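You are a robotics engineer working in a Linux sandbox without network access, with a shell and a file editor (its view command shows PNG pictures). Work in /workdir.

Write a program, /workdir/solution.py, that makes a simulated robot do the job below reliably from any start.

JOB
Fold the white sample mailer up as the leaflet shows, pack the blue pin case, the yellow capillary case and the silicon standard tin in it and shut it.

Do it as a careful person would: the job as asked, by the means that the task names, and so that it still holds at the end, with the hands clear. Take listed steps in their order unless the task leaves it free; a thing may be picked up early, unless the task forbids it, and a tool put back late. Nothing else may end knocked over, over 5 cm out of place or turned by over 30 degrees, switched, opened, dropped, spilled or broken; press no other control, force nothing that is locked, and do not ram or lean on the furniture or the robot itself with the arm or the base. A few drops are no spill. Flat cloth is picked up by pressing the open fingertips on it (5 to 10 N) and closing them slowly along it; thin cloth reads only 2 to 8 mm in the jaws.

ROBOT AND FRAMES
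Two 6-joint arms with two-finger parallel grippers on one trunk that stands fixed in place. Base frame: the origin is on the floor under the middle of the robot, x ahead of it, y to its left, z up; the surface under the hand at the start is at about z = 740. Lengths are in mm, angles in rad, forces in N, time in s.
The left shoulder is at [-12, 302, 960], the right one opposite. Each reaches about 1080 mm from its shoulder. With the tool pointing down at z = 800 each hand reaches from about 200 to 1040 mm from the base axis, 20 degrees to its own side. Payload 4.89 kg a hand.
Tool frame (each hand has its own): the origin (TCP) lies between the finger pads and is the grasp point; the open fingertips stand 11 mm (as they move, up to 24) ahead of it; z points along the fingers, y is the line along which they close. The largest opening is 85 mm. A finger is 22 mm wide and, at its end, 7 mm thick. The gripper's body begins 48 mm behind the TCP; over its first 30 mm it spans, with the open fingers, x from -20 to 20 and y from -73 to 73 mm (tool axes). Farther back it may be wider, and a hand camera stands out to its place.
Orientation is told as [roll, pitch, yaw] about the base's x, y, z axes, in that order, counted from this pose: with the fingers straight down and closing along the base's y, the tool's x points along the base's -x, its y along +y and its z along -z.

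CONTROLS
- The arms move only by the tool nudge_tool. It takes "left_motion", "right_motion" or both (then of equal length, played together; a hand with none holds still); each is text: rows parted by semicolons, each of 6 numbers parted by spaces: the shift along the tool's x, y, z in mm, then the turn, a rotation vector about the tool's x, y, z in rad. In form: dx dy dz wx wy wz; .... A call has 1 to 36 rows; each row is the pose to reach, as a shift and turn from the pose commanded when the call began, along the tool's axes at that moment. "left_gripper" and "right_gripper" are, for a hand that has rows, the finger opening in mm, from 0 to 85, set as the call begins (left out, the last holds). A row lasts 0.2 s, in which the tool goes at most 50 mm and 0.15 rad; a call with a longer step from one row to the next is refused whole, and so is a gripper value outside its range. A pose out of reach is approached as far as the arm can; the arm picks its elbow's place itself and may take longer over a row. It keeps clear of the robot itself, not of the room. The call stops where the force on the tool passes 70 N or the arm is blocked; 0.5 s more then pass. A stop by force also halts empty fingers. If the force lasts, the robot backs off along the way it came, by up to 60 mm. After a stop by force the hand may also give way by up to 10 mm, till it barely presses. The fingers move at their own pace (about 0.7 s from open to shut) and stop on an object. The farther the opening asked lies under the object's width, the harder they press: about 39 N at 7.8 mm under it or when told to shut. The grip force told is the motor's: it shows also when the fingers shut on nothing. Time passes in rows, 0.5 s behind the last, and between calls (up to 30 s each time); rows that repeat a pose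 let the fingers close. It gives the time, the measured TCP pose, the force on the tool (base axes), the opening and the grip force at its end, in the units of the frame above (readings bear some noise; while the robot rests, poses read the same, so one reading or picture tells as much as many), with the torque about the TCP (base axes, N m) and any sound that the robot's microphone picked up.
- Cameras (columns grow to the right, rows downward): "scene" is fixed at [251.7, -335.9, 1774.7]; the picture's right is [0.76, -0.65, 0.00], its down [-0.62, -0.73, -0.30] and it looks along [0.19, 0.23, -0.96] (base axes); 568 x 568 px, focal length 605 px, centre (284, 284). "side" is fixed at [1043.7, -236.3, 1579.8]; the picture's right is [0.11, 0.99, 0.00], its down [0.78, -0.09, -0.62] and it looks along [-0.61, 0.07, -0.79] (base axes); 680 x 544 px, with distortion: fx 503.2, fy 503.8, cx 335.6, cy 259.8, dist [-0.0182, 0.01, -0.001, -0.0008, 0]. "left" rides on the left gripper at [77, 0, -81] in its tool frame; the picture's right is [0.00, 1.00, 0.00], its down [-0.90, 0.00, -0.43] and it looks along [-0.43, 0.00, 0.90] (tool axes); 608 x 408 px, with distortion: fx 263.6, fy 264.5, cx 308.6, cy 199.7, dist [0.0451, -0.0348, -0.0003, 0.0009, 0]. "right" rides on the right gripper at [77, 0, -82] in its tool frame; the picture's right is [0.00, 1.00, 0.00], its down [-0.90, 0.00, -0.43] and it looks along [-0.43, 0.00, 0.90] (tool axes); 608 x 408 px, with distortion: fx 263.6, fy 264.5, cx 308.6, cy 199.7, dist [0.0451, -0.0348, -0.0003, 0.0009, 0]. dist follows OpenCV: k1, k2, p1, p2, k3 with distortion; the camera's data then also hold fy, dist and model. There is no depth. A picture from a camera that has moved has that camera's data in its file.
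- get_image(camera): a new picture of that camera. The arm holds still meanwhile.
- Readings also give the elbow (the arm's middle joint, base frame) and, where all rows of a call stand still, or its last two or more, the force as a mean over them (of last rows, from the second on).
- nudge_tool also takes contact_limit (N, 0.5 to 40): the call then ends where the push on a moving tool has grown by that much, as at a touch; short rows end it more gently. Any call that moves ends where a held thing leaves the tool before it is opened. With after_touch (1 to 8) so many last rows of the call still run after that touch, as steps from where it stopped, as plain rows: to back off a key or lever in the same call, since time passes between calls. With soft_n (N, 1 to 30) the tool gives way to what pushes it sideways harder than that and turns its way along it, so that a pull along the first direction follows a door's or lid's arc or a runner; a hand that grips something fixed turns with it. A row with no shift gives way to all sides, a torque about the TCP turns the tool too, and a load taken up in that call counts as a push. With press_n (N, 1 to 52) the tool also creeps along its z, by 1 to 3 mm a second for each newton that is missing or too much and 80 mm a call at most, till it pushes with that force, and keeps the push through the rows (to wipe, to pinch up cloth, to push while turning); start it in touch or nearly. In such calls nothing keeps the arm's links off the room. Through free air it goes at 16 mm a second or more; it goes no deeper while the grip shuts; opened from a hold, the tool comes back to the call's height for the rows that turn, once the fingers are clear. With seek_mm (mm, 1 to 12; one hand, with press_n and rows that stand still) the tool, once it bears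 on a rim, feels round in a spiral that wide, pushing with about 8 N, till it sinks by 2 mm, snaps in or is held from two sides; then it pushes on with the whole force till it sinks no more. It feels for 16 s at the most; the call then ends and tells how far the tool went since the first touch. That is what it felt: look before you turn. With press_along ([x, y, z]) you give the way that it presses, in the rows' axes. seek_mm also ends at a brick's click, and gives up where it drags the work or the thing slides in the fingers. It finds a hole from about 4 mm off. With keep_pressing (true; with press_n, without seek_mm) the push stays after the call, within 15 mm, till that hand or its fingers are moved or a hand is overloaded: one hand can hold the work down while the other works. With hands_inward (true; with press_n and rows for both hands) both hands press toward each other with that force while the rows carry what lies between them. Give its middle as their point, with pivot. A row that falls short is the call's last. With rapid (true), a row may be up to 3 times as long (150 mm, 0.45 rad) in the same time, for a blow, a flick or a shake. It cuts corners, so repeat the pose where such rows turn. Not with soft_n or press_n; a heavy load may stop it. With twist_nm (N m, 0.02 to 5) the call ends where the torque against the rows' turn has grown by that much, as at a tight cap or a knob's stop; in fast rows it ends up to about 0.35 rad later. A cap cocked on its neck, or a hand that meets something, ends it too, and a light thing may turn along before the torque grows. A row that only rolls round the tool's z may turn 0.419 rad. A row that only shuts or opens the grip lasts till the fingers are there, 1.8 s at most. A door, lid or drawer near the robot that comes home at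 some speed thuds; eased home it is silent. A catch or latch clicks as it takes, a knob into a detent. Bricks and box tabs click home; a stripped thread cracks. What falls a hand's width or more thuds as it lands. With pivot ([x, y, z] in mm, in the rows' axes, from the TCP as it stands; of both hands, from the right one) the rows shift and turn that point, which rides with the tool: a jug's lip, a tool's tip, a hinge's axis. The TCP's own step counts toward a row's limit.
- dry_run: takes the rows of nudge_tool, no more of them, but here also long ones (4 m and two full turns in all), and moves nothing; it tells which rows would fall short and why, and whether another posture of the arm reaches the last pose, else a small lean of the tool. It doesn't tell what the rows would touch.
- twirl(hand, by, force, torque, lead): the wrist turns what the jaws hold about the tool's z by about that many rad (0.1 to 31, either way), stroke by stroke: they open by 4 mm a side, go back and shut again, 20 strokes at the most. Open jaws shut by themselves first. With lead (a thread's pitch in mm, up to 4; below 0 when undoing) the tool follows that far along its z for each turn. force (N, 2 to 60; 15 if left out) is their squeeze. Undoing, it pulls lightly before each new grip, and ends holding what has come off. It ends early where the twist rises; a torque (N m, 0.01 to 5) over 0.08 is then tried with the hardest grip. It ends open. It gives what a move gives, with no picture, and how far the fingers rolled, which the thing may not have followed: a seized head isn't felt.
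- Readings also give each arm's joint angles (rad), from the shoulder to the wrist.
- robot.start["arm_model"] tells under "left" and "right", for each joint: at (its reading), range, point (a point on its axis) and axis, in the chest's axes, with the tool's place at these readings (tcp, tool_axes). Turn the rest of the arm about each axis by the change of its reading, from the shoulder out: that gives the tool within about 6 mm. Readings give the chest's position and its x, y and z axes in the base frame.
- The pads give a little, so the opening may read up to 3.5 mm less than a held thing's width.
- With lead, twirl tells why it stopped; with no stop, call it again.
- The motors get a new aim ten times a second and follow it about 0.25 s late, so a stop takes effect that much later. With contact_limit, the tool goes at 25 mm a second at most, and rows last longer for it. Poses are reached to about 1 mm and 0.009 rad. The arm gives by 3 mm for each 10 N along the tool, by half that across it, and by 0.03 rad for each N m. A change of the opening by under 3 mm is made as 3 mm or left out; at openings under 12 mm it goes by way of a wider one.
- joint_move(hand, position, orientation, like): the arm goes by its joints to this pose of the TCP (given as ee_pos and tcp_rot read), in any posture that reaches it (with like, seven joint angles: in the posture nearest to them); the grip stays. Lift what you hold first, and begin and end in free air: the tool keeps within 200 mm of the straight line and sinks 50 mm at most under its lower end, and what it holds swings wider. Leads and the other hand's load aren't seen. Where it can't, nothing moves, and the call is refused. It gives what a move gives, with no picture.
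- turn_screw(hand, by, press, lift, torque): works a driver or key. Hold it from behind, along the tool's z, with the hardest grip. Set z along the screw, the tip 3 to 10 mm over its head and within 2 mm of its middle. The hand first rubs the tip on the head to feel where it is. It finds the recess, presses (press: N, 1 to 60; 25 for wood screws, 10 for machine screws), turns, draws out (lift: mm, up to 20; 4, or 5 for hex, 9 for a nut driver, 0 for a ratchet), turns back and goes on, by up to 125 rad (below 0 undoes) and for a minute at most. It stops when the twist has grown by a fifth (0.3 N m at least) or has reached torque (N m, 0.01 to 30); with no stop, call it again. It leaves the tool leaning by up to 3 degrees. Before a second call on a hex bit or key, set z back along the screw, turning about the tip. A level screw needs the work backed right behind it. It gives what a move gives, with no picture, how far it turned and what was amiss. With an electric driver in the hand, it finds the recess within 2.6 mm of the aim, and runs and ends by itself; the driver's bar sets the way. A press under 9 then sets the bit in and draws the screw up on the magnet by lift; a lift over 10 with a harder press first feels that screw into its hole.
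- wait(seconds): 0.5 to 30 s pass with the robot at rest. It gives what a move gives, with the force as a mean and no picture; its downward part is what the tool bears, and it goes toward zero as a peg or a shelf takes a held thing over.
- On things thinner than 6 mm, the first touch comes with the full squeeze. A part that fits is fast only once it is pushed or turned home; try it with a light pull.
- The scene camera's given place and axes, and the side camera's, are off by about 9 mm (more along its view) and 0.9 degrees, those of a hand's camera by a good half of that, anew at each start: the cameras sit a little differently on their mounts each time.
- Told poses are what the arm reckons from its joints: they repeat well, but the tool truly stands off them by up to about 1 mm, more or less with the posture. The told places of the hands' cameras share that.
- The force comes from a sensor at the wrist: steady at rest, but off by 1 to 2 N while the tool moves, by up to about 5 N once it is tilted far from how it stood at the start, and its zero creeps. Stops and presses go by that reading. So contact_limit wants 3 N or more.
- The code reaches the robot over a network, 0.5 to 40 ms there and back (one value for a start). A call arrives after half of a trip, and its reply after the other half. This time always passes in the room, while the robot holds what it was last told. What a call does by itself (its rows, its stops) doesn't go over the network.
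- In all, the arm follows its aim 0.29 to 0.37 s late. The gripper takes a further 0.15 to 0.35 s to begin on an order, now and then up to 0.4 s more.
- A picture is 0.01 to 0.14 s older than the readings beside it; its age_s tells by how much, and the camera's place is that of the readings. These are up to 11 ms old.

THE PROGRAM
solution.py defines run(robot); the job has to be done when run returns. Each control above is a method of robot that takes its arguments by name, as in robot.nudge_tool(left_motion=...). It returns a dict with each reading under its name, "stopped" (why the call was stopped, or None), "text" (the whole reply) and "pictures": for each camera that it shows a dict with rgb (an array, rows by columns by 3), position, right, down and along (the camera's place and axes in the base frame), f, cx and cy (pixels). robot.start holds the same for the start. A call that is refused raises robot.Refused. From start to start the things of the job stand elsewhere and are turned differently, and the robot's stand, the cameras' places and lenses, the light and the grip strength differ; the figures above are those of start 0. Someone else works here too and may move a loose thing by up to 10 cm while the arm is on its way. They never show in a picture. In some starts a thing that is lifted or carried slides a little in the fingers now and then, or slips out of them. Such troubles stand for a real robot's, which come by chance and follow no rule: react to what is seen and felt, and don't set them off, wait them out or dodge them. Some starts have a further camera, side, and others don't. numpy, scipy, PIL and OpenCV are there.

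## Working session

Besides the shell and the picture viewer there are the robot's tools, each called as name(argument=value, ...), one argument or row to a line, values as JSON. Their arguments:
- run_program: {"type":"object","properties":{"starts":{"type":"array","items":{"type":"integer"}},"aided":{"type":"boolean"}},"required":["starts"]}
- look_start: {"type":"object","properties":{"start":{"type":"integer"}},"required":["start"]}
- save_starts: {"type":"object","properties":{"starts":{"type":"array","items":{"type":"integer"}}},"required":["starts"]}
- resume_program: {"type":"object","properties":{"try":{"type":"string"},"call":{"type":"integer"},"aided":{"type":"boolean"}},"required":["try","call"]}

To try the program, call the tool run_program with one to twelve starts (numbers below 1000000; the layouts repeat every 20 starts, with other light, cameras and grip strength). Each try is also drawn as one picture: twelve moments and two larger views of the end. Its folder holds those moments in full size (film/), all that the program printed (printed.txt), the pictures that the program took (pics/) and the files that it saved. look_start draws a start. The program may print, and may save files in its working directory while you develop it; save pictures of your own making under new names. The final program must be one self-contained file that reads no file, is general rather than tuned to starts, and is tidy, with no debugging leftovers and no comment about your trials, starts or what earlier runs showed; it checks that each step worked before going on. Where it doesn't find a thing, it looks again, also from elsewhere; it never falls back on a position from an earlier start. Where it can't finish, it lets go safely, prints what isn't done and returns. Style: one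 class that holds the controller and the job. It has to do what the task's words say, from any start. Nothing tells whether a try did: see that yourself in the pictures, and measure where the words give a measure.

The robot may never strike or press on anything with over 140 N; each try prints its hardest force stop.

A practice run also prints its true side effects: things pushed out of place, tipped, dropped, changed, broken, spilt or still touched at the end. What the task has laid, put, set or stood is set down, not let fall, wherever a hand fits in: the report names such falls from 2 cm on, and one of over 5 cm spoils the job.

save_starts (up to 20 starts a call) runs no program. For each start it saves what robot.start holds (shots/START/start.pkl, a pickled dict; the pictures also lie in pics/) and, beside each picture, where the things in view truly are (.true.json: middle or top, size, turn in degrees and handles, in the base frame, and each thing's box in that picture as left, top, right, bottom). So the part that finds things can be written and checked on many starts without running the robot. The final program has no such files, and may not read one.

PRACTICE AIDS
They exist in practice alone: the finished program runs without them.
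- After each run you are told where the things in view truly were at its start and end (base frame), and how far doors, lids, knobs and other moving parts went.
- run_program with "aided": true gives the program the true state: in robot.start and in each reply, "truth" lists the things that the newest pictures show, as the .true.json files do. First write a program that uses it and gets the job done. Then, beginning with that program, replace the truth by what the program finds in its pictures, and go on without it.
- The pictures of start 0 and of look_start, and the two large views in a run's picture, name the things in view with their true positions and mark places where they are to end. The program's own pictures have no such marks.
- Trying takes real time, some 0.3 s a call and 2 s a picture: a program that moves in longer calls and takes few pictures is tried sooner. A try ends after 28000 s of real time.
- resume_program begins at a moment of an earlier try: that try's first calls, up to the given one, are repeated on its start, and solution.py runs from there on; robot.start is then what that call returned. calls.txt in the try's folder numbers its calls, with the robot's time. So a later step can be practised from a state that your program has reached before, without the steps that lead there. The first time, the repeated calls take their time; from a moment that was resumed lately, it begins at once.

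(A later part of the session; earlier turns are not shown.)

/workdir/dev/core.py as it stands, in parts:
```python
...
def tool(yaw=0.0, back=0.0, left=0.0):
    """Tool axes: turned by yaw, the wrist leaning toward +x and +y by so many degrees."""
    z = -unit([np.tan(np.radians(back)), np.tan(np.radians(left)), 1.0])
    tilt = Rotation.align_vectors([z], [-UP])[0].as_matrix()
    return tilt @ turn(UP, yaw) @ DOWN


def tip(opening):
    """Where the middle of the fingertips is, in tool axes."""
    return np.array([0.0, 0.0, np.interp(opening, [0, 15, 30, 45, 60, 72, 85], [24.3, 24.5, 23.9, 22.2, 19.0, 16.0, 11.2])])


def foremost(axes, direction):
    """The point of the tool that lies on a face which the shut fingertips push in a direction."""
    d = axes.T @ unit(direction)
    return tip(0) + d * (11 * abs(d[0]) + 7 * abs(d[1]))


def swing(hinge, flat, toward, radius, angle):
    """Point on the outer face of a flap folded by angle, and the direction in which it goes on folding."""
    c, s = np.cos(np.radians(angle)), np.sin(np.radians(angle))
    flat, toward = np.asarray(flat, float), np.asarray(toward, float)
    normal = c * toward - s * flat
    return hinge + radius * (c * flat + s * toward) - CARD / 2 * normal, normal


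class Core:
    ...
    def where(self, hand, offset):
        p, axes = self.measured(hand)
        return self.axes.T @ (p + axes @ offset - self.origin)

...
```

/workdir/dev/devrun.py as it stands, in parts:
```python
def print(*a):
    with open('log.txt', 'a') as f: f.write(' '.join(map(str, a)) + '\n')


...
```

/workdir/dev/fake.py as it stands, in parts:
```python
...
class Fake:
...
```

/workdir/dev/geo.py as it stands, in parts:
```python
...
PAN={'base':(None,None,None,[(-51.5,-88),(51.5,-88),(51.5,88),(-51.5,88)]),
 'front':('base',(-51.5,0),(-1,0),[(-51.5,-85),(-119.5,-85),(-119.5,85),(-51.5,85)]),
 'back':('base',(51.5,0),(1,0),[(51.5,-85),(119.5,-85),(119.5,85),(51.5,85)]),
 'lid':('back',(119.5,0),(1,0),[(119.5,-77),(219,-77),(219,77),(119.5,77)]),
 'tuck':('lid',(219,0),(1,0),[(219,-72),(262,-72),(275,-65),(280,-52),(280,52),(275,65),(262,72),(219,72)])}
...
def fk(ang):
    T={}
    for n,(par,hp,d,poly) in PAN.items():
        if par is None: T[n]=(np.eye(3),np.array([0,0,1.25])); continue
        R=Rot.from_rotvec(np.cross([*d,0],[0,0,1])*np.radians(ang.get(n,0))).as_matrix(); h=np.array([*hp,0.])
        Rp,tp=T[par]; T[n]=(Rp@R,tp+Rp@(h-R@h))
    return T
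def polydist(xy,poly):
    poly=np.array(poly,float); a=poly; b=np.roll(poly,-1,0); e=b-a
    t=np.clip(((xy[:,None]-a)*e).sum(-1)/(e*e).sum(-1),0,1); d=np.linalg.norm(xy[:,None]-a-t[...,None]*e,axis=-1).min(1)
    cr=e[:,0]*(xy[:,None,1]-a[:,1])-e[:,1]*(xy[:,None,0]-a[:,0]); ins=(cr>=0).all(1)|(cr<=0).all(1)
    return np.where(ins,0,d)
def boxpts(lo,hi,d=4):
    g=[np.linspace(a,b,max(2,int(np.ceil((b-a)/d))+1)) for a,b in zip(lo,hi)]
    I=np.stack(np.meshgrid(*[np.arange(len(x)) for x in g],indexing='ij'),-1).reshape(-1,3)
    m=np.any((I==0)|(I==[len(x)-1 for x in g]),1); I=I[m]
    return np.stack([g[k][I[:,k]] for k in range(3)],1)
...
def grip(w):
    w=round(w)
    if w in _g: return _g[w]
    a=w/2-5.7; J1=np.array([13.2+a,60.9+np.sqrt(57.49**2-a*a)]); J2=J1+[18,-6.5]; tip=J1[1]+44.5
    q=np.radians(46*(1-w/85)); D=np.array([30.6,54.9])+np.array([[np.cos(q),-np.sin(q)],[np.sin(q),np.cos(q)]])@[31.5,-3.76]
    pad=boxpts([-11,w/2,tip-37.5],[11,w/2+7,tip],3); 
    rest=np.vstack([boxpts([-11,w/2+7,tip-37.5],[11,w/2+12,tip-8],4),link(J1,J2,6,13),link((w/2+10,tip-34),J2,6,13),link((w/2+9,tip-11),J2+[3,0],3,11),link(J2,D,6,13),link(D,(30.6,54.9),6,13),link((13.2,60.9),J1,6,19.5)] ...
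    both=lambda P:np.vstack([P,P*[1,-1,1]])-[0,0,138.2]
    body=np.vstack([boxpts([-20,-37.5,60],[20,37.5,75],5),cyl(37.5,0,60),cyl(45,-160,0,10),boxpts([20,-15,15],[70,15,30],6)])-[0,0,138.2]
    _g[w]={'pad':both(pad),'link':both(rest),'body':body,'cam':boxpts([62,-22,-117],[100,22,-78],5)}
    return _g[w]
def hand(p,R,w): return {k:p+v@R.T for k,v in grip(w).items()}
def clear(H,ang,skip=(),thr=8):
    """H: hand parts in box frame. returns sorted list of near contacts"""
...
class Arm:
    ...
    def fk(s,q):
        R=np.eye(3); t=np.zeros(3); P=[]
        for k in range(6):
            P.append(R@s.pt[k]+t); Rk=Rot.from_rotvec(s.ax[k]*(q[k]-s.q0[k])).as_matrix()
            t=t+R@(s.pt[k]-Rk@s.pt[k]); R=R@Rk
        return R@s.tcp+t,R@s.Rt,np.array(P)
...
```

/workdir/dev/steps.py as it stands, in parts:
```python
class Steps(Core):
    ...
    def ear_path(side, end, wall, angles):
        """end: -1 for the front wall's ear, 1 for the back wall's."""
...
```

View /tmp/s.png

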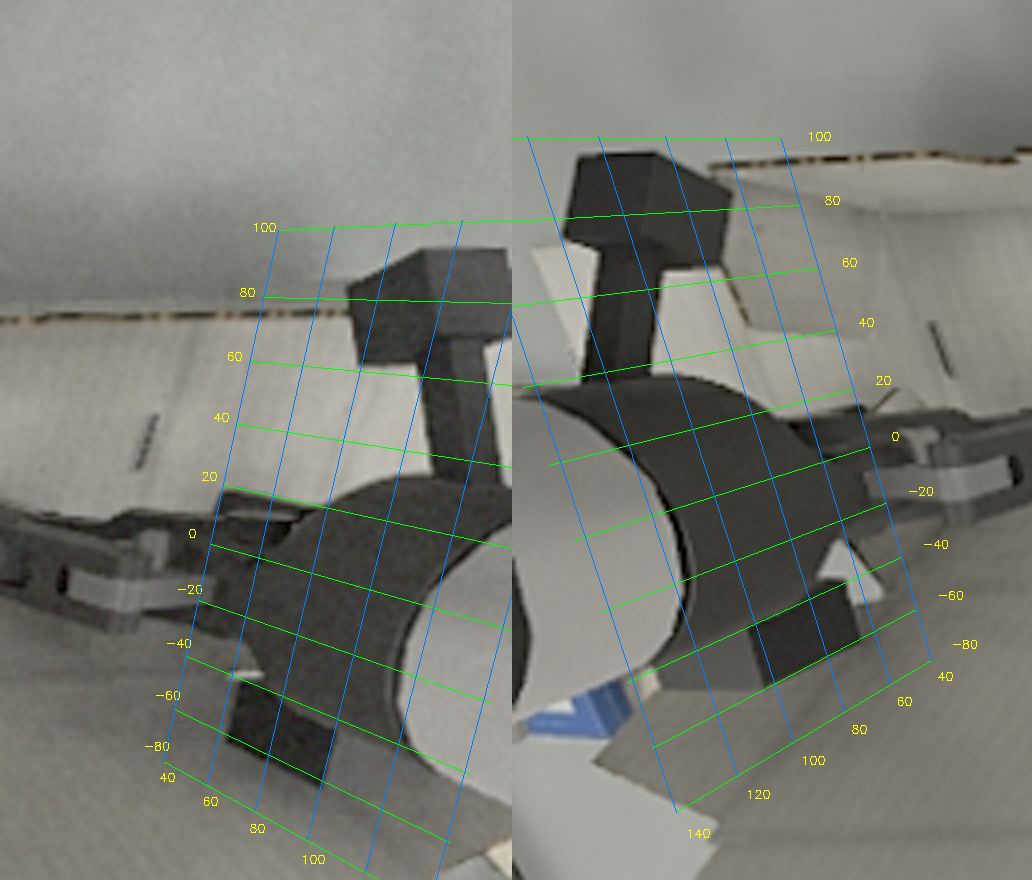

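```bash
cd /workdir/dev; python3 - <<'E'
s=open('geo.py').read()
s=s.replace("boxpts([-20,-37.5,60],[20,37.5,75],5),","boxpts([-20,-37.5,60],[20,37.5,75],5),boxpts([-15,-10,75],[15,10,88],5),boxpts([-60,-22,23],[-37,22,63],5),")
open('geo.py','w').write(s)
E
cat > /tmp/c.py <<'E'
import sys; sys.path.insert(0,'/workdir/dev')
exec(open('core.py').read()+open('steps.py').read())
import geo
def f(l): return ' '.join('%s-%s %.0f'%(a,b,d) for d,a,b in l)
for a,pt,ax,off in Steps.ear_path(-1,1,85,np.linspace(-30,160,15)):
    H=geo.hand(pt-ax@off,ax,0); H={k:H[k] for k in ('link','body','cam')}
    print(round(a),np.round(pt),'|',f(geo.clear(H,dict(front=86,back=87,beR=max(a,0),feR=-7),skip=(('link','beR'),('link','table'),('link','outR'),('link','base'),('link','topR')),thr=22)[:6]))
for a,pt,ax,off in Steps.ear_path(-1,-1,85,np.linspace(-30,165,15)):
    H=geo.hand(pt-ax@off,ax,0); H={k:H[k] for k in ('link','body','cam')}
    print(round(a),np.round(pt),'|',f(geo.clear(H,dict(front=86,back=87,feR=max(a,0),beR=87),skip=(('link','feR'),('link','table'),('link','outR'),('link','base'),('link','topR')),thr=22)[:6]))
E
python3 /tmp/c.py
```

```text
-30 [  74. -119.   13.] | 
-16 [  65. -123.   14.] | body-wingR 18
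-3 [  56. -125.   15.] | body-wingR 3
11 [  47. -124.   16.] | body-wingR 1
24 [  37. -122.   17.] | body-wingR 1
38 [  30. -116.   17.] | body-wingR 13
51 [  24. -109.   18.] | 
65 [  21. -101.   18.] | body-wingR 13
79 [ 19. -93.  18.] | body-wingR 5
92 [ 20. -85.  18.] | body-wingR -1
106 [ 21. -77.  18.] | body-wingR 0 body-lid 20
119 [ 23. -70.  18.] | body-wingR 4 body-lid 14
133 [ 28. -63.  17.] | body-wingR 6 body-lid 8
146 [ 34. -58.  17.] | body-wingR 4 body-lid 5 body-tuck 18 link-back 19
160 [ 40. -54.  16.] | body-wingR 0 body-lid 1 link-back 14 body-tuck 14 link-lid 19 link-wingR 21
-30 [ -71. -114.   14.] | link-front 20
-16 [ -64. -118.   14.] | link-front 18
-2 [ -55. -120.   15.] | link-front 10
12 [ -47. -119.   16.] | link-front 4
26 [ -39. -117.   16.] | link-front 6
40 [ -31. -112.   17.] | link-front 7
54 [ -26. -106.   17.] | link-front 5
68 [-24. -98.  18.] | link-front 8
81 [-22. -91.  18.] | link-front 12 link-beR 18
95 [-22. -83.  18.] | link-beR 10 link-front 13 body-wingR 19
109 [-23. -76.  18.] | link-beR 6 body-wingR 12 body-lid 14 link-front 16
123 [-26. -69.  18.] | link-beR 4 body-wingR 6 body-lid 8 link-front 18 body-tuck 20
137 [-30. -62.  17.] | link-beR 4 body-wingR 8 body-lid 8 link-front 17 body-tuck 18
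151 [-36. -56.  17.] | link-beR 9 body-wingR 11 body-lid 11 link-front 13 body-tuck 19
165 [-43. -52.  16.] | link-front 7 body-lid 17 body-wingR 17 link-beR 17
```

```bash
cd /workdir/dev; cat > opt.py <<'E'
import sys; sys.path.insert(0,'/workdir/dev')
exec(open('/workdir/dev/core.py').read())
import geo, fake, itertools, pickle
from multiprocessing import Pool
M=np.diag([1,-1,1.])
W=[]
for n,h in ((0,'right'),(15,'left'),(10,'left')):
    f=fake.Fake(n); W.append((f.arm[h],f.q[h].copy(),np.array([*f.c,740.]),fake.rod([0,0,1],f.a),h))
def elbow(p,ax):
    "pose given for the right side"
    m=99
    for arm,q,o,B,h in W:
        P,A=(p,ax) if h=='right' else (M@p,M@ax@M)
        # wrist-2 centre to shoulder distance as a stand-in
        c=o+B@(P-A[:,2]*238); b=arm.pt[0]
        m=min(m,np.linalg.norm((c-b)[:2])-330)
    return m
G={k:v[::3] for k,v in geo.grip(0).items() if k!='pad'}
def dist(P,T,names):
    d=99
    for n in names:
        R,t=T[n]; L=(P-t)@R; m=np.abs(L[:,2])<18
        if m.any(): d=min(d,np.hypot(geo.polydist(L[m,:2],geo.PAN[n][3]),L[m,2]).min()-1.25)
    return d
def stage(args):
    end,a,r,grid=args; wall=85; side=-1
    rise=np.array([end*np.cos(np.radians(wall)),0,np.sin(np.radians(wall))]); inward=np.array([-end*rise[2],0,end*rise[0]])
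    hinge=np.array([end*51.5,side*84.7,1.25])+14*rise; pt,nrm=swing(hinge,(0,side,0),inward,r,a)
    me='beR' if end>0 else 'feR'
    T=geo.fk(dict(front=86,back=87,**({'beR':max(a,0),'feR':-7} if end>0 else {'feR':max(a,0),'beR':87}))); out=[]
    for y,b,o in grid:
        ax=tool(side*y,b,side*o); p=pt-ax@foremost(ax,nrm); P=p+np.vstack(list(G.values()))@ax.T
        c=dist(P,T,['wingR','lid','tuck','back','front','beR' if end<0 else 'feR']); own=dist(P[P[:,2]>38],T,[me]) if a>-5 else 20
        low=P[P[:,2]<100]; out.append((c,own,-low[:,1].min(),P[:,2].min(),elbow(p,ax)))
    return np.array(out)
if __name__=='__main__':
    end=int(sys.argv[1]); A=np.array([-30,-5,12,28,45,62,80,100,120,140,160])
    grid=list(itertools.product(range(-135,91,15),range(-30,36,6),range(-6,43,6)))
    with Pool(2) as p: R=p.map(stage,[(end,a,np.interp(a,[30,90],[40,33]) if end>0 else np.interp(a,[40,80,130,168],[35,31,31,35]),grid) for a in A])
    pickle.dump((A,grid,R),open('/tmp/opt%d.pkl'%end,'wb'))
E
time python3 opt.py 1; time python3 opt.py -1
cat > /tmp/d.py <<'E'
import pickle,sys,numpy as np
for end in (1,-1):
    A,grid,R=pickle.load(open('/tmp/opt%d.pkl'%end,'rb')); g=np.array(grid,float)
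    D=np.abs(g[:,None]-g[None]); step=(D[...,0]/15)**2*0.7+(D[...,1]/6)**2+(D[...,2]/6)**2
    def cost(r): return np.maximum(0,13-r[:,0])**2+0.5*np.maximum(0,3-r[:,1])**2+0.15*np.maximum(0,r[:,2]-226)**2+0.02*np.maximum(0,40-r[:,4])**2+np.maximum(0,6-r[:,3])**2+0.002*(g[:,1]**2+g[:,2]**2)+0.0002*g[:,0]**2
    c=cost(R[0]); bp=[]
    for r in R[1:]:
        t=c[None]+step; bp.append(t.argmin(1)); c=t.min(1)+cost(r)
    k=[c.argmin()]
    for b in bp[::-1]: k.append(b[k[-1]])
    for a,i,r in zip(A,k[::-1],R): print(end,a,grid[i],'clear %.0f own %.0f Y %.0f z %.0f reach %.0f'%tuple(r[i]))
E
python3 /tmp/d.py
```

```text
1 -30 (-30, 24, 18) clear 23 own 20 Y 194 z 13 reach 74
1 -5 (-15, 24, 18) clear 16 own 20 Y 208 z 15 reach 58
1 12 (0, 24, 18) clear 11 own 7 Y 210 z 16 reach 48
1 28 (-30, -30, -6) clear 8 own -1 Y 186 z 15 reach 20
1 45 (-15, -30, -6) clear 19 own -0 Y 172 z 16 reach 20
1 62 (-15, -24, -6) clear 14 own 2 Y 159 z 18 reach 37
1 80 (-15, -24, -6) clear 21 own -1 Y 149 z 19 reach 44
1 100 (-15, -24, -6) clear 17 own -1 Y 140 z 19 reach 51
1 120 (-15, -24, 0) clear 19 own -0 Y 141 z 20 reach 38
1 140 (-15, -24, 0) clear 23 own 3 Y 129 z 20 reach 51
1 160 (0, -24, 0) clear 13 own 5 Y 119 z 20 reach 63
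-1 -30 (90, 24, 12) clear 11 own 20 Y 190 z 14 reach 29
-1 -5 (75, 24, 6) clear 15 own 20 Y 190 z 16 reach 51
-1 12 (60, 18, 6) clear 20 own -0 Y 193 z 19 reach 39
-1 28 (60, 12, 6) clear 21 own 1 Y 175 z 21 reach 31
-1 45 (45, 6, 0) clear 16 own -1 Y 161 z 24 reach 47
-1 62 (30, 0, 0) clear 12 own -1 Y 162 z 25 reach 43
-1 80 (15, 0, 0) clear 12 own -1 Y 156 z 26 reach 53
-1 100 (15, -6, 0) clear 11 own -1 Y 150 z 24 reach 48
-1 120 (0, -6, -6) clear 10 own -1 Y 124 z 24 reach 81
-1 140 (0, 0, -6) clear 13 own -1 Y 113 z 25 reach 99
-1 160 (0, 6, -6) clear 11 own 0 Y 104 z 24 reach 99
real	0m19.407s
user	0m37.520s
sys	0m0.151s

real	0m13.239s
user	0m25.260s
sys	0m0.068s
```

```bash
cd /workdir/dev; cat > opt.py <<'E'
import sys; sys.path.insert(0,'/workdir/dev')
exec(open('/workdir/dev/core.py').read())
import geo, fake, itertools, pickle
from multiprocessing import Pool
M=np.diag([1,-1,1.])
W=[]
for n,h in ((0,'right'),(15,'left'),(10,'left')):
    f=fake.Fake(n); W.append((f.arm[h],np.array([*f.c,740.]),fake.rod([0,0,1],f.a),h))
def elbow(p,ax):
    m=199
    for arm,o,B,h in W:
        P,A=(p,ax) if h=='right' else (M@p,M@ax@M)
        m=min(m,np.linalg.norm((o+B@(P-A[:,2]*238)-arm.pt[0])[:2])-330)
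    return m
g0=geo.grip(0); G=np.vstack([v[::3] for v in g0.values()]); F=np.vstack([g0['pad'],g0['link']]); F=F[F[:,2]>-45]
def dist(P,T,names):
    d=99
    for n in names:
        R,t=T[n]; L=(P-t)@R; m=np.abs(L[:,2])<18
        if m.any(): d=min(d,np.hypot(geo.polydist(L[m,:2],geo.PAN[n][3]),L[m,2]).min()-1.25)
    return d
def stage(args):
    end,a,r,grid=args; wall=86; side=-1
    rise=np.array([end*np.cos(np.radians(wall)),0,np.sin(np.radians(wall))]); inward=np.array([-end*rise[2],0,end*rise[0]])
    h0=np.array([end*51.5,side*84.7,1.25]); u=np.cos(np.radians(a))*np.array([0,side,0])+np.sin(np.radians(a))*inward
    T=geo.fk(dict(front=86,back=87,**({'beR':max(a,0),'feR':-7} if end>0 else {'feR':max(a,0),'beR':87}))); out=[]
    for y,b,o,z in grid:
        pt,nrm=swing(h0+z*rise,(0,side,0),inward,r,a)
        ax=tool(side*y,b,side*o)
        p=pt-ax@tip(0); p=p+u*(r-((p+ax@(tip(0)-[0,0,max(0,45-z)*0.5])-h0)@u))
        Q=p+F@ax.T-h0; R_,H_=Q@u,Q@rise; m=(R_>0)&(R_<47)&(H_<np.minimum(64.2,64.2-(R_-21)*0.597)); d=np.where(m,(Q+h0-pt)@nrm,-99); k=d.argmax()
        p=p-nrm*d[k]; P=p+G@ax.T
        c=dist(P,T,['wingR','lid','tuck','back','front','beR' if end<0 else 'feR']+(['beR' if end>0 else 'feR'] if a<-10 else []))
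        out.append((c,R_[k],H_[k],-P[P[:,2]<100,1].min(),P[:,2].min(),elbow(p,ax),*(p+ax@tip(0))))
    return np.array(out)
if __name__=='__main__':
    end=int(sys.argv[1]); A=np.array([-22,0,15,30,45,62,80,100,120,140,160])
    grid=list(itertools.product(range(-60,61,15),range(-42,1,6) if end>0 else range(-24,19,6),range(-12,25,6),(16,26,36)))
    with Pool(2) as p: R=p.map(stage,[(end,a,np.interp(a,[30,90],[38,34]) if end>0 else np.interp(a,[40,80,130,168],[36,30,30,34]),grid) for a in A])
    g=np.array(grid,float)
    D=np.abs(g[:,None]-g[None]); step=(D[...,0]/15)**2+(D[...,1]/6)**2+(D[...,2]/6)**2+(D[...,3]/10)**2
    def cost(r): return np.maximum(0,13-r[:,0])**2+0.3*np.maximum(0,27-r[:,1])**2+0.0015*r[:,2]**2+0.15*np.maximum(0,r[:,3]-215)**2+0.02*np.maximum(0,45-r[:,5])**2+np.maximum(0,7-r[:,4])**2+0.001*(g[:,1]**2+g[:,2]**2)+0.0002*g[:,0]**2
    c=cost(R[0]); bp=[]
    for r in R[1:]:
        t=c[None]+step; bp.append(t.argmin(1)); c=t.min(1)+cost(r)
    k=[c.argmin()]
    for b in bp[::-1]: k.append(b[k[-1]])
    for a,i,r in zip(A,k[::-1],R): print(end,a,grid[i],'clear %.0f contact r %.0f h %.0f Y %.0f z %.0f reach %.0f tip %.0f %.0f %.0f'%tuple(r[i]))
E
python3 opt.py 1; python3 opt.py -1
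```

```text
1 -22 (15, 0, 18, 36) clear 4 contact r 47 h 48 Y 195 z 32 reach 23 tip 88 -111 35
1 0 (45, 0, 24, 36) clear 5 contact r 45 h 48 Y 205 z 31 reach -15 tip 74 -121 36
1 15 (60, 0, 24, 16) clear 5 contact r 46 h 35 Y 225 z 12 reach -19 tip 64 -121 16
1 30 (0, -36, 6, 36) clear 5 contact r 34 h 55 Y 203 z 29 reach -28 tip 68 -135 36
1 45 (-30, -42, -12, 36) clear 12 contact r 44 h 50 Y 201 z 29 reach 8 tip 64 -144 36
1 62 (-15, -30, -12, 36) clear 14 contact r 42 h 51 Y 162 z 32 reach 36 tip 39 -129 38
1 80 (-15, -24, -12, 36) clear 13 contact r 33 h 56 Y 145 z 34 reach 55 tip 26 -117 39
1 100 (-15, -24, -12, 26) clear 25 contact r 43 h 51 Y 141 z 24 reach 60 tip 19 -108 30
1 120 (-15, -24, -12, 16) clear 17 contact r 46 h 38 Y 128 z 14 reach 76 tip 19 -90 20
1 140 (-15, -24, -6, 16) clear 16 contact r 31 h 19 Y 120 z 14 reach 71 tip 24 -72 19
1 160 (0, -24, -6, 16) clear 11 contact r 34 h 20 Y 112 z 14 reach 84 tip 30 -61 19
-1 -22 (-30, 18, 0, 16) clear 12 contact r 41 h 52 Y 159 z 10 reach 47 tip -113 -101 13
-1 0 (-30, 18, 0, 16) clear 15 contact r 38 h 52 Y 179 z 11 reach 39 tip -94 -121 14
-1 15 (-30, 18, 0, 16) clear 13 contact r 46 h 48 Y 186 z 12 reach 40 tip -80 -128 15
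-1 30 (-30, 18, 0, 26) clear 13 contact r 33 h 57 Y 188 z 23 reach 47 tip -64 -131 26
-1 45 (-15, 12, 0, 36) clear 17 contact r 28 h 59 Y 169 z 35 reach 45 tip -48 -127 38
-1 62 (0, 6, 0, 36) clear 16 contact r 37 h 55 Y 160 z 37 reach 42 tip -37 -120 38
-1 80 (0, 6, 0, 36) clear 14 contact r 27 h 60 Y 149 z 38 reach 55 tip -29 -109 39
-1 100 (15, 0, 0, 36) clear 13 contact r 29 h 58 Y 140 z 39 reach 53 tip -21 -101 39
-1 120 (15, 0, 6, 36) clear 13 contact r 33 h 56 Y 138 z 39 reach 43 tip -19 -85 40
-1 140 (15, 0, 6, 36) clear 14 contact r 37 h 46 Y 124 z 38 reach 55 tip -22 -71 39
-1 160 (0, 6, 6, 36) clear 12 contact r 41 h 47 Y 109 z 37 reach 75 tip -30 -58 39
```

```bash
cd /workdir/dev; python3 - <<'E'
s=open('opt.py').read()
s=s.replace("wall=86;","wall=77 if end>0 else 85;").replace("back=87,","back=78,")
s=s.replace("A=np.array([-22,0,15,30,45,62,80,100,120,140,160])","A=np.array([-15,0,8,16,24,32,40,50,62,80,100,120,140,160])")
s=s.replace("range(-60,61,15),range(-42,1,6) if end>0 else range(-24,19,6),range(-12,25,6),(16,26,36)","range(-135,136,15),range(-36,19,6) if end>0 else range(-24,19,6),range(-12,37,6),(12,24,36)")
s=s.replace("D=np.abs(g[:,None]-g[None]); step=(D[...,0]/15)**2+(D[...,1]/6)**2+(D[...,2]/6)**2+(D[...,3]/10)**2","gs=(g/[15,6,6,12]).astype(np.float32); step=((gs[:,None]-gs[None])**2).sum(-1); step=0.5*step+1000*(step>9)")
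open('opt.py','w').write(s)
E
time python3 opt.py 1
```

```text
1 -15 (15, 18, 30, 36) clear 11 contact r 46 h 43 Y 212 z 25 reach 14 tip 85 -115 31
1 0 (30, 18, 30, 36) clear 10 contact r 45 h 41 Y 217 z 27 reach 4 tip 75 -121 33
1 8 (45, 18, 30, 36) clear 10 contact r 44 h 43 Y 226 z 28 reach -1 tip 70 -122 34
1 16 (45, 18, 24, 24) clear 5 contact r 43 h 32 Y 218 z 18 reach 17 tip 62 -122 24
1 24 (45, 6, 12, 24) clear -1 contact r 46 h 33 Y 191 z 22 reach 34 tip 57 -124 25
1 32 (45, -6, 0, 36) clear -1 contact r 46 h 48 Y 167 z 36 reach 58 tip 56 -126 37
1 40 (45, -24, 0, 36) clear 6 contact r 28 h 60 Y 175 z 33 reach 15 tip 55 -127 37
1 50 (60, -24, -6, 36) clear 12 contact r 45 h 48 Y 155 z 35 reach 35 tip 47 -124 39
1 62 (30, -18, -6, 36) clear 13 contact r 33 h 56 Y 159 z 36 reach 46 tip 43 -126 40
1 80 (0, -18, -6, 24) clear 30 contact r 44 h 49 Y 158 z 26 reach 46 tip 34 -120 30
1 100 (-15, -18, -6, 12) clear 31 contact r 46 h 45 Y 155 z 16 reach 50 tip 25 -109 20
1 120 (-30, -18, 0, 12) clear 22 contact r 35 h 21 Y 153 z 16 reach 50 tip 25 -84 20
1 140 (-30, -18, 0, 12) clear 17 contact r 34 h 15 Y 140 z 15 reach 62 tip 27 -71 19
1 160 (-45, -18, 6, 12) clear 12 contact r 31 h 19 Y 153 z 14 reach 53 tip 32 -58 18
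real	1m29.814s
user	2m43.004s
sys	0m1.053s
```

```bash
cd /workdir/dev; cat > /tmp/c.py <<'E'
import sys; sys.path.insert(0,'/workdir/dev')
import opt, fake, geo, numpy as np
exec(open('core.py').read()+open('steps.py').read())
f=fake.Fake(0); arm=f.arm['right']; q=arm.q0.copy(); B=fake.rod([0,0,1],f.a); o=np.array([*f.c,740.])
for ax,pt in [(tool(0,b,-o_),np.array([30,-y,20.])) for b,o_,y in ((0,0,120),(-20,0,120),(-30,0,120),(-40,0,120),(-16,25,110),(-16,37,110),(0,15,250),(0,0,230))]:
    p=pt-ax@tip(0); q,e=geo.Arm.ik(arm,o+B@p,B@ax,q); print(round(opt.elbow(p,ax)),np.round(np.degrees(np.minimum(q-arm.rng[:,0],arm.rng[:,1]-q))))
E
python3 /tmp/c.py; python3 - <<'E'
s=open('opt.py').read()
s=s.replace("wall=77 if","wall=73 if").replace("back=78,","back=73,").replace("range(-135,136,15),range(-36,19,6) if","range(-60,76,15),range(-42,-11,6) if").replace("range(-12,37,6),(12,24,36)","range(-12,19,6),(12,24,34,42)").replace("45-r[:,5]","0-r[:,5]")
open('opt.py','w').write(s)
E
python3 opt.py 1
```

```text
63 [168. 100.  24. 120.  80. 141.]
17 [158.  94.  16.  92.  66. 133.]
-3 [153.  87.  14.  77.  58. 130.]
-18 [147.  78.  13.  62.  48. 128.]
-54 [162.  86.   4.  63.  96. 148.]
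-85 [150.  72.  -0.  45. 112. 157.]
-116 [134.  92.   3. 115.  95. 171.]
-32 [155.  98.  11. 117.  80. 158.]
1 -15 (-15, -24, 12, 42) clear -1 contact r 27 h 59 Y 187 z 21 reach 18 tip 113 -110 26
1 0 (-15, -24, 18, 42) clear -0 contact r 28 h 59 Y 207 z 25 reach -18 tip 99 -122 31
1 8 (-30, -24, 18, 42) clear 2 contact r 37 h 53 Y 226 z 27 reach -25 tip 94 -127 32
1 16 (-15, -30, 18, 42) clear 8 contact r 37 h 54 Y 214 z 28 reach -43 tip 88 -131 34
1 24 (-30, -36, 6, 42) clear 11 contact r 43 h 50 Y 218 z 25 reach -19 tip 94 -140 32
1 32 (-30, -30, 0, 42) clear 13 contact r 45 h 49 Y 207 z 31 reach 5 tip 78 -138 37
1 40 (-30, -24, 0, 42) clear 16 contact r 42 h 51 Y 179 z 37 reach 15 tip 62 -131 42
1 50 (-30, -24, 0, 34) clear 23 contact r 47 h 48 Y 202 z 30 reach 11 tip 58 -133 35
1 62 (-45, -18, 0, 24) clear 25 contact r 45 h 49 Y 194 z 23 reach 20 tip 50 -132 27
1 80 (-45, -18, 6, 12) clear 24 contact r 46 h 35 Y 209 z 15 reach 7 tip 36 -114 19
1 100 (-45, -12, 12, 12) clear 31 contact r 35 h 21 Y 198 z 18 reach 9 tip 27 -94 21
1 120 (-45, -12, 12, 12) clear 31 contact r 34 h 16 Y 185 z 19 reach 19 tip 25 -81 22
1 140 (-45, -12, 12, 12) clear 31 contact r 26 h 19 Y 172 z 18 reach 32 tip 27 -68 21
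1 160 (-45, -12, 12, 12) clear 13 contact r 33 h 19 Y 161 z 16 reach 45 tip 33 -57 20
```

```bash
cd /workdir/dev; python3 - <<'E'
s=open('opt.py').read()
s=s.replace("wall=73 if","wall=76 if").replace("back=73,","back=76,").replace("range(-60,76,15),range(-42,-11,6) if","range(-135,136,15),range(-30,19,6) if").replace("range(-12,19,6),(12,24,34,42)","range(0,43,6),(14,28,40)").replace("0.02*np.maximum(0,0-r[:,5])","0.03*np.maximum(0,-40-r[:,5])")
s=s.replace("np.maximum(0,13-r[:,0])**2+","2*np.maximum(0,10-r[:,0])**2+300*(r[:,0]<1)+").replace("0.15*np.maximum(0,r[:,3]-215)**2","0.03*np.maximum(0,r[:,3]-225)**2").replace("P[:,2]<100","P[:,2]<95")
open('opt.py','w').write(s)
E
python3 opt.py 1
```

```text
1 -15 (30, 18, 36, 28) clear 11 contact r 46 h 38 Y 222 z 15 reach -3 tip 86 -111 21
1 0 (30, 18, 36, 28) clear 13 contact r 46 h 35 Y 228 z 18 reach -16 tip 74 -118 25
1 8 (30, 18, 36, 28) clear 10 contact r 45 h 32 Y 230 z 19 reach -21 tip 68 -120 26
1 16 (45, 18, 36, 14) clear 9 contact r 40 h 20 Y 236 z 6 reach -23 tip 61 -117 13
1 24 (45, 18, 36, 14) clear 9 contact r 34 h 16 Y 237 z 8 reach -27 tip 55 -118 15
1 32 (60, 12, 36, 14) clear 10 contact r 41 h 21 Y 243 z 9 reach -43 tip 51 -117 16
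1 40 (90, 0, 30, 14) clear 10 contact r 47 h 35 Y 228 z 10 reach -45 tip 50 -119 16
1 50 (105, -12, 24, 14) clear 15 contact r 47 h 36 Y 224 z 11 reach -38 tip 48 -120 16
1 62 (105, -12, 24, 14) clear 15 contact r 46 h 32 Y 211 z 14 reach -38 tip 39 -113 19
1 80 (90, -18, 18, 14) clear 13 contact r 31 h 13 Y 189 z 16 reach -28 tip 32 -102 21
1 100 (75, -18, 18, 14) clear 15 contact r 27 h 19 Y 183 z 17 reach -23 tip 27 -93 22
1 120 (60, -18, 18, 14) clear 14 contact r 37 h 18 Y 144 z 19 reach -12 tip 25 -80 22
1 140 (60, -18, 18, 14) clear 11 contact r 43 h 18 Y 129 z 18 reach 2 tip 28 -65 21
1 160 (60, -18, 18, 14) clear 10 contact r 26 h 18 Y 144 z 16 reach 15 tip 35 -54 20
```

```bash
cd /workdir/dev; cat > /tmp/c.py <<'E'
import sys; sys.path.insert(0,'/workdir/dev')
import opt, geo, numpy as np
exec(open('core.py').read())
def pose(a,side=-1,wall=77):
    rise=np.array([np.cos(np.radians(wall)),0,np.sin(np.radians(wall))]); inward=np.array([-rise[2],0,rise[0]])
    ax=tool(side*np.interp(a,[0,40,100,160],YAW),np.interp(a,[0,20,45,90,160],BACK),side*np.interp(a,[20,50,100,160],OUT))
    pt,n=swing(np.array([51.5,side*84.7,1.25])+15*rise,(0,side,0),inward,np.interp(a,[0,40,90],RAD),a)
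    return pt-ax@foremost(ax,n),ax,n,pt
import itertools
for YAW,BACK,OUT,RAD in (([45,80,80,60],[12,4,-10,-18,-20],[36,30,18,14],[34,40,34]),([60,75,75,60],[0,-4,-12,-18,-20],[36,30,18,14],[34,40,34]),([60,60,60,60],[0,-8,-16,-20,-20],[36,30,18,14],[34,40,34])):
  print(YAW,BACK)
  for a in (-35,-15,0,12,24,36,50,70,100,130,160):
    p,ax,n,pt=pose(a); H=geo.hand(p,ax,0); P=np.vstack(list(H.values())); s=''
    for w in (73,77,82):
        c=geo.clear(H,dict(front=84,back=w,beR=max(a,0),feR=-7),skip=[(k,n) for k in ('pad','link') for n in ('table','outR','base','topR')+(('beR',) if a>-20 else ())],thr=25)
        s+=' | %-16s'%('%s-%s %.0f'%(c[0][1],c[0][2],c[0][0]) if c else '')
    print('%4d'%a,s,'Y %.0f z %.0f reach %.0f'%(-P[P[:,2]<95,1].min(),P[:,2].min(),opt.elbow(p,ax)))
E
python3 /tmp/c.py
```

```text
[45, 80, 80, 60] [12, 4, -10, -18, -20]
 -35  | link-beR 1       | link-beR 4       | cam-wingR -1     Y 233 z 2 reach -17
 -15  | body-wingR 7     | body-wingR 10    | cam-wingR -1     Y 241 z 3 reach -27
   0  | body-wingR 10    | body-wingR 12    | cam-wingR 7      Y 245 z 5 reach -35
  12  | body-wingR 9     | body-wingR 14    | cam-wingR 12     Y 254 z 7 reach -53
  24  | body-wingR 11    | body-wingR 12    | body-wingR 17    Y 257 z 9 reach -66
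  36  | link-wingR 13    | body-wingR 15    | body-wingR 13    Y 248 z 11 reach -69
  50  | link-wingR 11    | link-wingR 7     | link-wingR 8     Y 236 z 14 reach -60
  70  | link-wingR 20    | link-wingR 13    | link-wingR 4     Y 213 z 16 reach -53
 100  | link-feR 12      | link-feR 12      | link-feR 12      Y 180 z 19 reach -25
 130  | link-feR 10      | link-feR 10      | link-feR 10      Y 125 z 19 reach -0
 160  | pad-back 10      | pad-back 8       | link-lid 5       Y 115 z 17 reach 25
[60, 75, 75, 60] [0, -4, -12, -18, -20]
 -35  | link-beR -1      | link-beR -1      | link-beR -1      Y 241 z 2 reach -44
 -15  | body-wingR 8     | body-wingR 8     | cam-wingR 6      Y 247 z 4 reach -53
   0  | body-wingR 8     | body-wingR 13    | body-wingR 12    Y 252 z 5 reach -59
  12  | body-wingR 10    | body-wingR 12    | body-wingR 16    Y 256 z 7 reach -69
  24  | link-wingR 13    | body-wingR 13    | body-wingR 14    Y 257 z 9 reach -75
  36  | link-wingR 9     | link-wingR 11    | body-wingR 13    Y 248 z 11 reach -72
  50  | link-wingR 14    | link-wingR 7     | link-wingR 2     Y 237 z 14 reach -65
  70  | link-wingR 21    | link-wingR 14    | link-wingR 4     Y 212 z 16 reach -55
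 100  | link-feR 13      | link-feR 13      | link-feR 13      Y 182 z 19 reach -25
 130  | link-feR 10      | link-feR 10      | link-feR 10      Y 127 z 19 reach -0
 160  | pad-back 10      | pad-back 8       | link-lid 5       Y 115 z 17 reach 25
[60, 60, 60, 60] [0, -8, -16, -20, -20]
 -35  | link-beR -1      | link-beR -1      | link-beR -1      Y 241 z 2 reach -44
 -15  | body-wingR 8     | body-wingR 8     | cam-wingR 6      Y 247 z 4 reach -53
   0  | body-wingR 8     | body-wingR 13    | body-wingR 12    Y 252 z 5 reach -59
  12  | link-wingR 9     | body-wingR 9     | body-wingR 13    Y 256 z 7 reach -72
  24  | link-wingR 3     | link-wingR 6     | body-wingR 11    Y 257 z 9 reach -79
  36  | link-wingR 13    | link-wingR 7     | link-wingR -1    Y 247 z 11 reach -74
  50  | link-wingR 19    | link-wingR 14    | link-wingR 5     Y 233 z 14 reach -74
  70  |                  | link-wingR 20    | link-wingR 10    Y 212 z 17 reach -61
 100  | link-feR 16      | link-feR 16      | link-feR 16      Y 156 z 20 reach -28
 130  | link-feR 9       | link-feR 9       | link-feR 9       Y 132 z 20 reach -1
 160  | pad-back 10      | pad-back 8       | link-lid 5       Y 115 z 17 reach 25
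```

```bash
cd /workdir; ls; ls dev; ls runs | tail -5; wc -l dev/*.py; cat dev/core.py
```

```text
dev
pics
runs
shots
solution.py
start0
base.py
core.py
devrun.py
fake.py
geo.py
mk.sh
opt.py
sheet.py
steps.py
t1.py
t2.py
t3.py
t4.py
t5.py
tools.py
018_start12
019_start12
020_start12
021_start12
022_start12
   70 dev/base.py
  122 dev/core.py
   40 dev/devrun.py
   96 dev/fake.py
   99 dev/geo.py
   48 dev/opt.py
   10 dev/sheet.py
  221 dev/steps.py
   15 dev/t1.py
   17 dev/t2.py
   24 dev/t3.py
   19 dev/t4.py
   26 dev/t5.py
   16 dev/tools.py
  823 total
import numpy as np
import cv2
from scipy.spatial.transform import Rotation

HANDS = ('left', 'right')
HAND = {1: 'left', -1: 'right'}
DOWN = np.diag([-1.0, 1.0, -1.0])
UP = np.array([0.0, 0.0, 1.0])
TABLE = 740.0
CARD = 2.5


def unit(v):
    v = np.asarray(v, float)
    return v / np.linalg.norm(v)


def turn(axis, degrees):
    return Rotation.from_rotvec(np.asarray(axis, float) * np.radians(degrees)).as_matrix()


def tool(yaw=0.0, back=0.0, left=0.0):
    """Tool axes: turned by yaw, the wrist leaning toward +x and +y by so many degrees."""
    z = -unit([np.tan(np.radians(back)), np.tan(np.radians(left)), 1.0])
    tilt = Rotation.align_vectors([z], [-UP])[0].as_matrix()
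    return tilt @ turn(UP, yaw) @ DOWN


def tip(opening):
    """Where the middle of the fingertips is, in tool axes."""
    return np.array([0.0, 0.0, np.interp(opening, [0, 15, 30, 45, 60, 72, 85], [24.3, 24.5, 23.9, 22.2, 19.0, 16.0, 11.2])])


def foremost(axes, direction):
    """The point of the tool that lies on a face which the shut fingertips push in a direction."""
    d = axes.T @ unit(direction)
    return tip(0) + d * (11 * abs(d[0]) + 7 * abs(d[1]))


def swing(hinge, flat, toward, radius, angle):
    """Point on the outer face of a flap folded by angle, and the direction in which it goes on folding."""
    c, s = np.cos(np.radians(angle)), np.sin(np.radians(angle))
    flat, toward = np.asarray(flat, float), np.asarray(toward, float)
    normal = c * toward - s * flat
    return hinge + radius * (c * flat + s * toward) - CARD / 2 * normal, normal


class Core:
    def __init__(self, robot):
        self.robot = robot
        self.now = dict(robot.start)
        self.aim = {h: self.measured(h) for h in HANDS}
        self.holding = set()
        self.origin, self.axes = np.zeros(3), np.eye(3)

    def measured(self, hand):
        return (np.array(self.now[hand + '_ee_pos'], float),
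                Rotation.from_euler('xyz', self.now[hand + '_tcp_rot']).as_matrix() @ DOWN)

    def force(self, hand):
        return self.axes.T @ np.array(self.now[hand + '_ft_force'], float)

    def at(self, point, axes, offset):
        """The TCP pose that puts a point of the tool on a point of the mailer's frame."""
        axes = self.axes @ axes
        return self.origin + self.axes @ np.asarray(point, float) - axes @ offset, axes

    def where(self, hand, offset):
        p, axes = self.measured(hand)
        return self.axes.T @ (p + axes @ offset - self.origin)

    def move(self, paths, grip=None, step=40.0, **options):
        """Takes each hand through its poses; returns why it was stopped, if it was."""
        rows = {}
        for hand, poses in paths.items():
            rows[hand], (p0, r0) = [], self.aim[hand]
            for p1, r1 in poses:
                spin = Rotation.from_matrix(r0.T @ r1).as_rotvec()
                n = max(1, int(np.ceil(max(np.linalg.norm(p1 - p0) / step, np.linalg.norm(spin) / 0.14))))
                rows[hand] += [(p0 + (p1 - p0) * k / n, r0 @ Rotation.from_rotvec(spin * k / n).as_matrix()) for k in range(1, n + 1)]
                p0, r0 = p1, r1
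        count = max(map(len, rows.values()))
        for first in range(0, count, 36):
            call = {hand + '_gripper': float(w) for hand, w in (grip or {}).items()}
            for hand, poses in rows.items():
                p0, r0 = self.aim[hand]
                part = [poses[min(k, len(poses) - 1)] for k in range(first, min(first + 36, count))]
                call[hand + '_motion'] = '; '.join(
                    ' '.join('%.4f' % v for v in [*r0.T @ (p - p0), *Rotation.from_matrix(r0.T @ r).as_rotvec()]) for p, r in part)
                self.aim[hand] = part[-1]
            self.now.update(self.robot.nudge_tool(**call, **options))
            if self.now['stopped'] or 'press_n' in options:
                self.settle(*paths)
            if self.now['stopped']:
                return self.now['stopped']
        return None

    def settle(self, *hands):
        for hand in hands:
            self.aim[hand] = self.measured(hand)

    def travel(self, paths, grip=None):
        """A move through free air."""
        stopped = self.move(paths, grip)
        if stopped:
            print('STOP', stopped)
        for hand, poses in paths.items():
            e = np.linalg.norm(self.measured(hand)[0] - poses[-1][0])
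            if e > 3: print('OFF', hand, round(e, 1), [l for l in self.now['text'].split('\n') if not l.startswith(('left', 'right', 'chest', 'clock'))])
        self.settle(*paths)

    def shifted(self, hand, by):
        p, axes = self.aim[hand]
        return p + self.axes @ np.asarray(by, float), axes

    def push(self, hand, poses, direction, newtons, **options):
        along = self.aim[hand][1].T @ self.axes @ unit(direction)
        return self.move({hand: poses}, press_n=newtons, press_along=[float(v) for v in along], **options)

    def wait(self, seconds):
        self.now.update(self.robot.wait(seconds=seconds))
```

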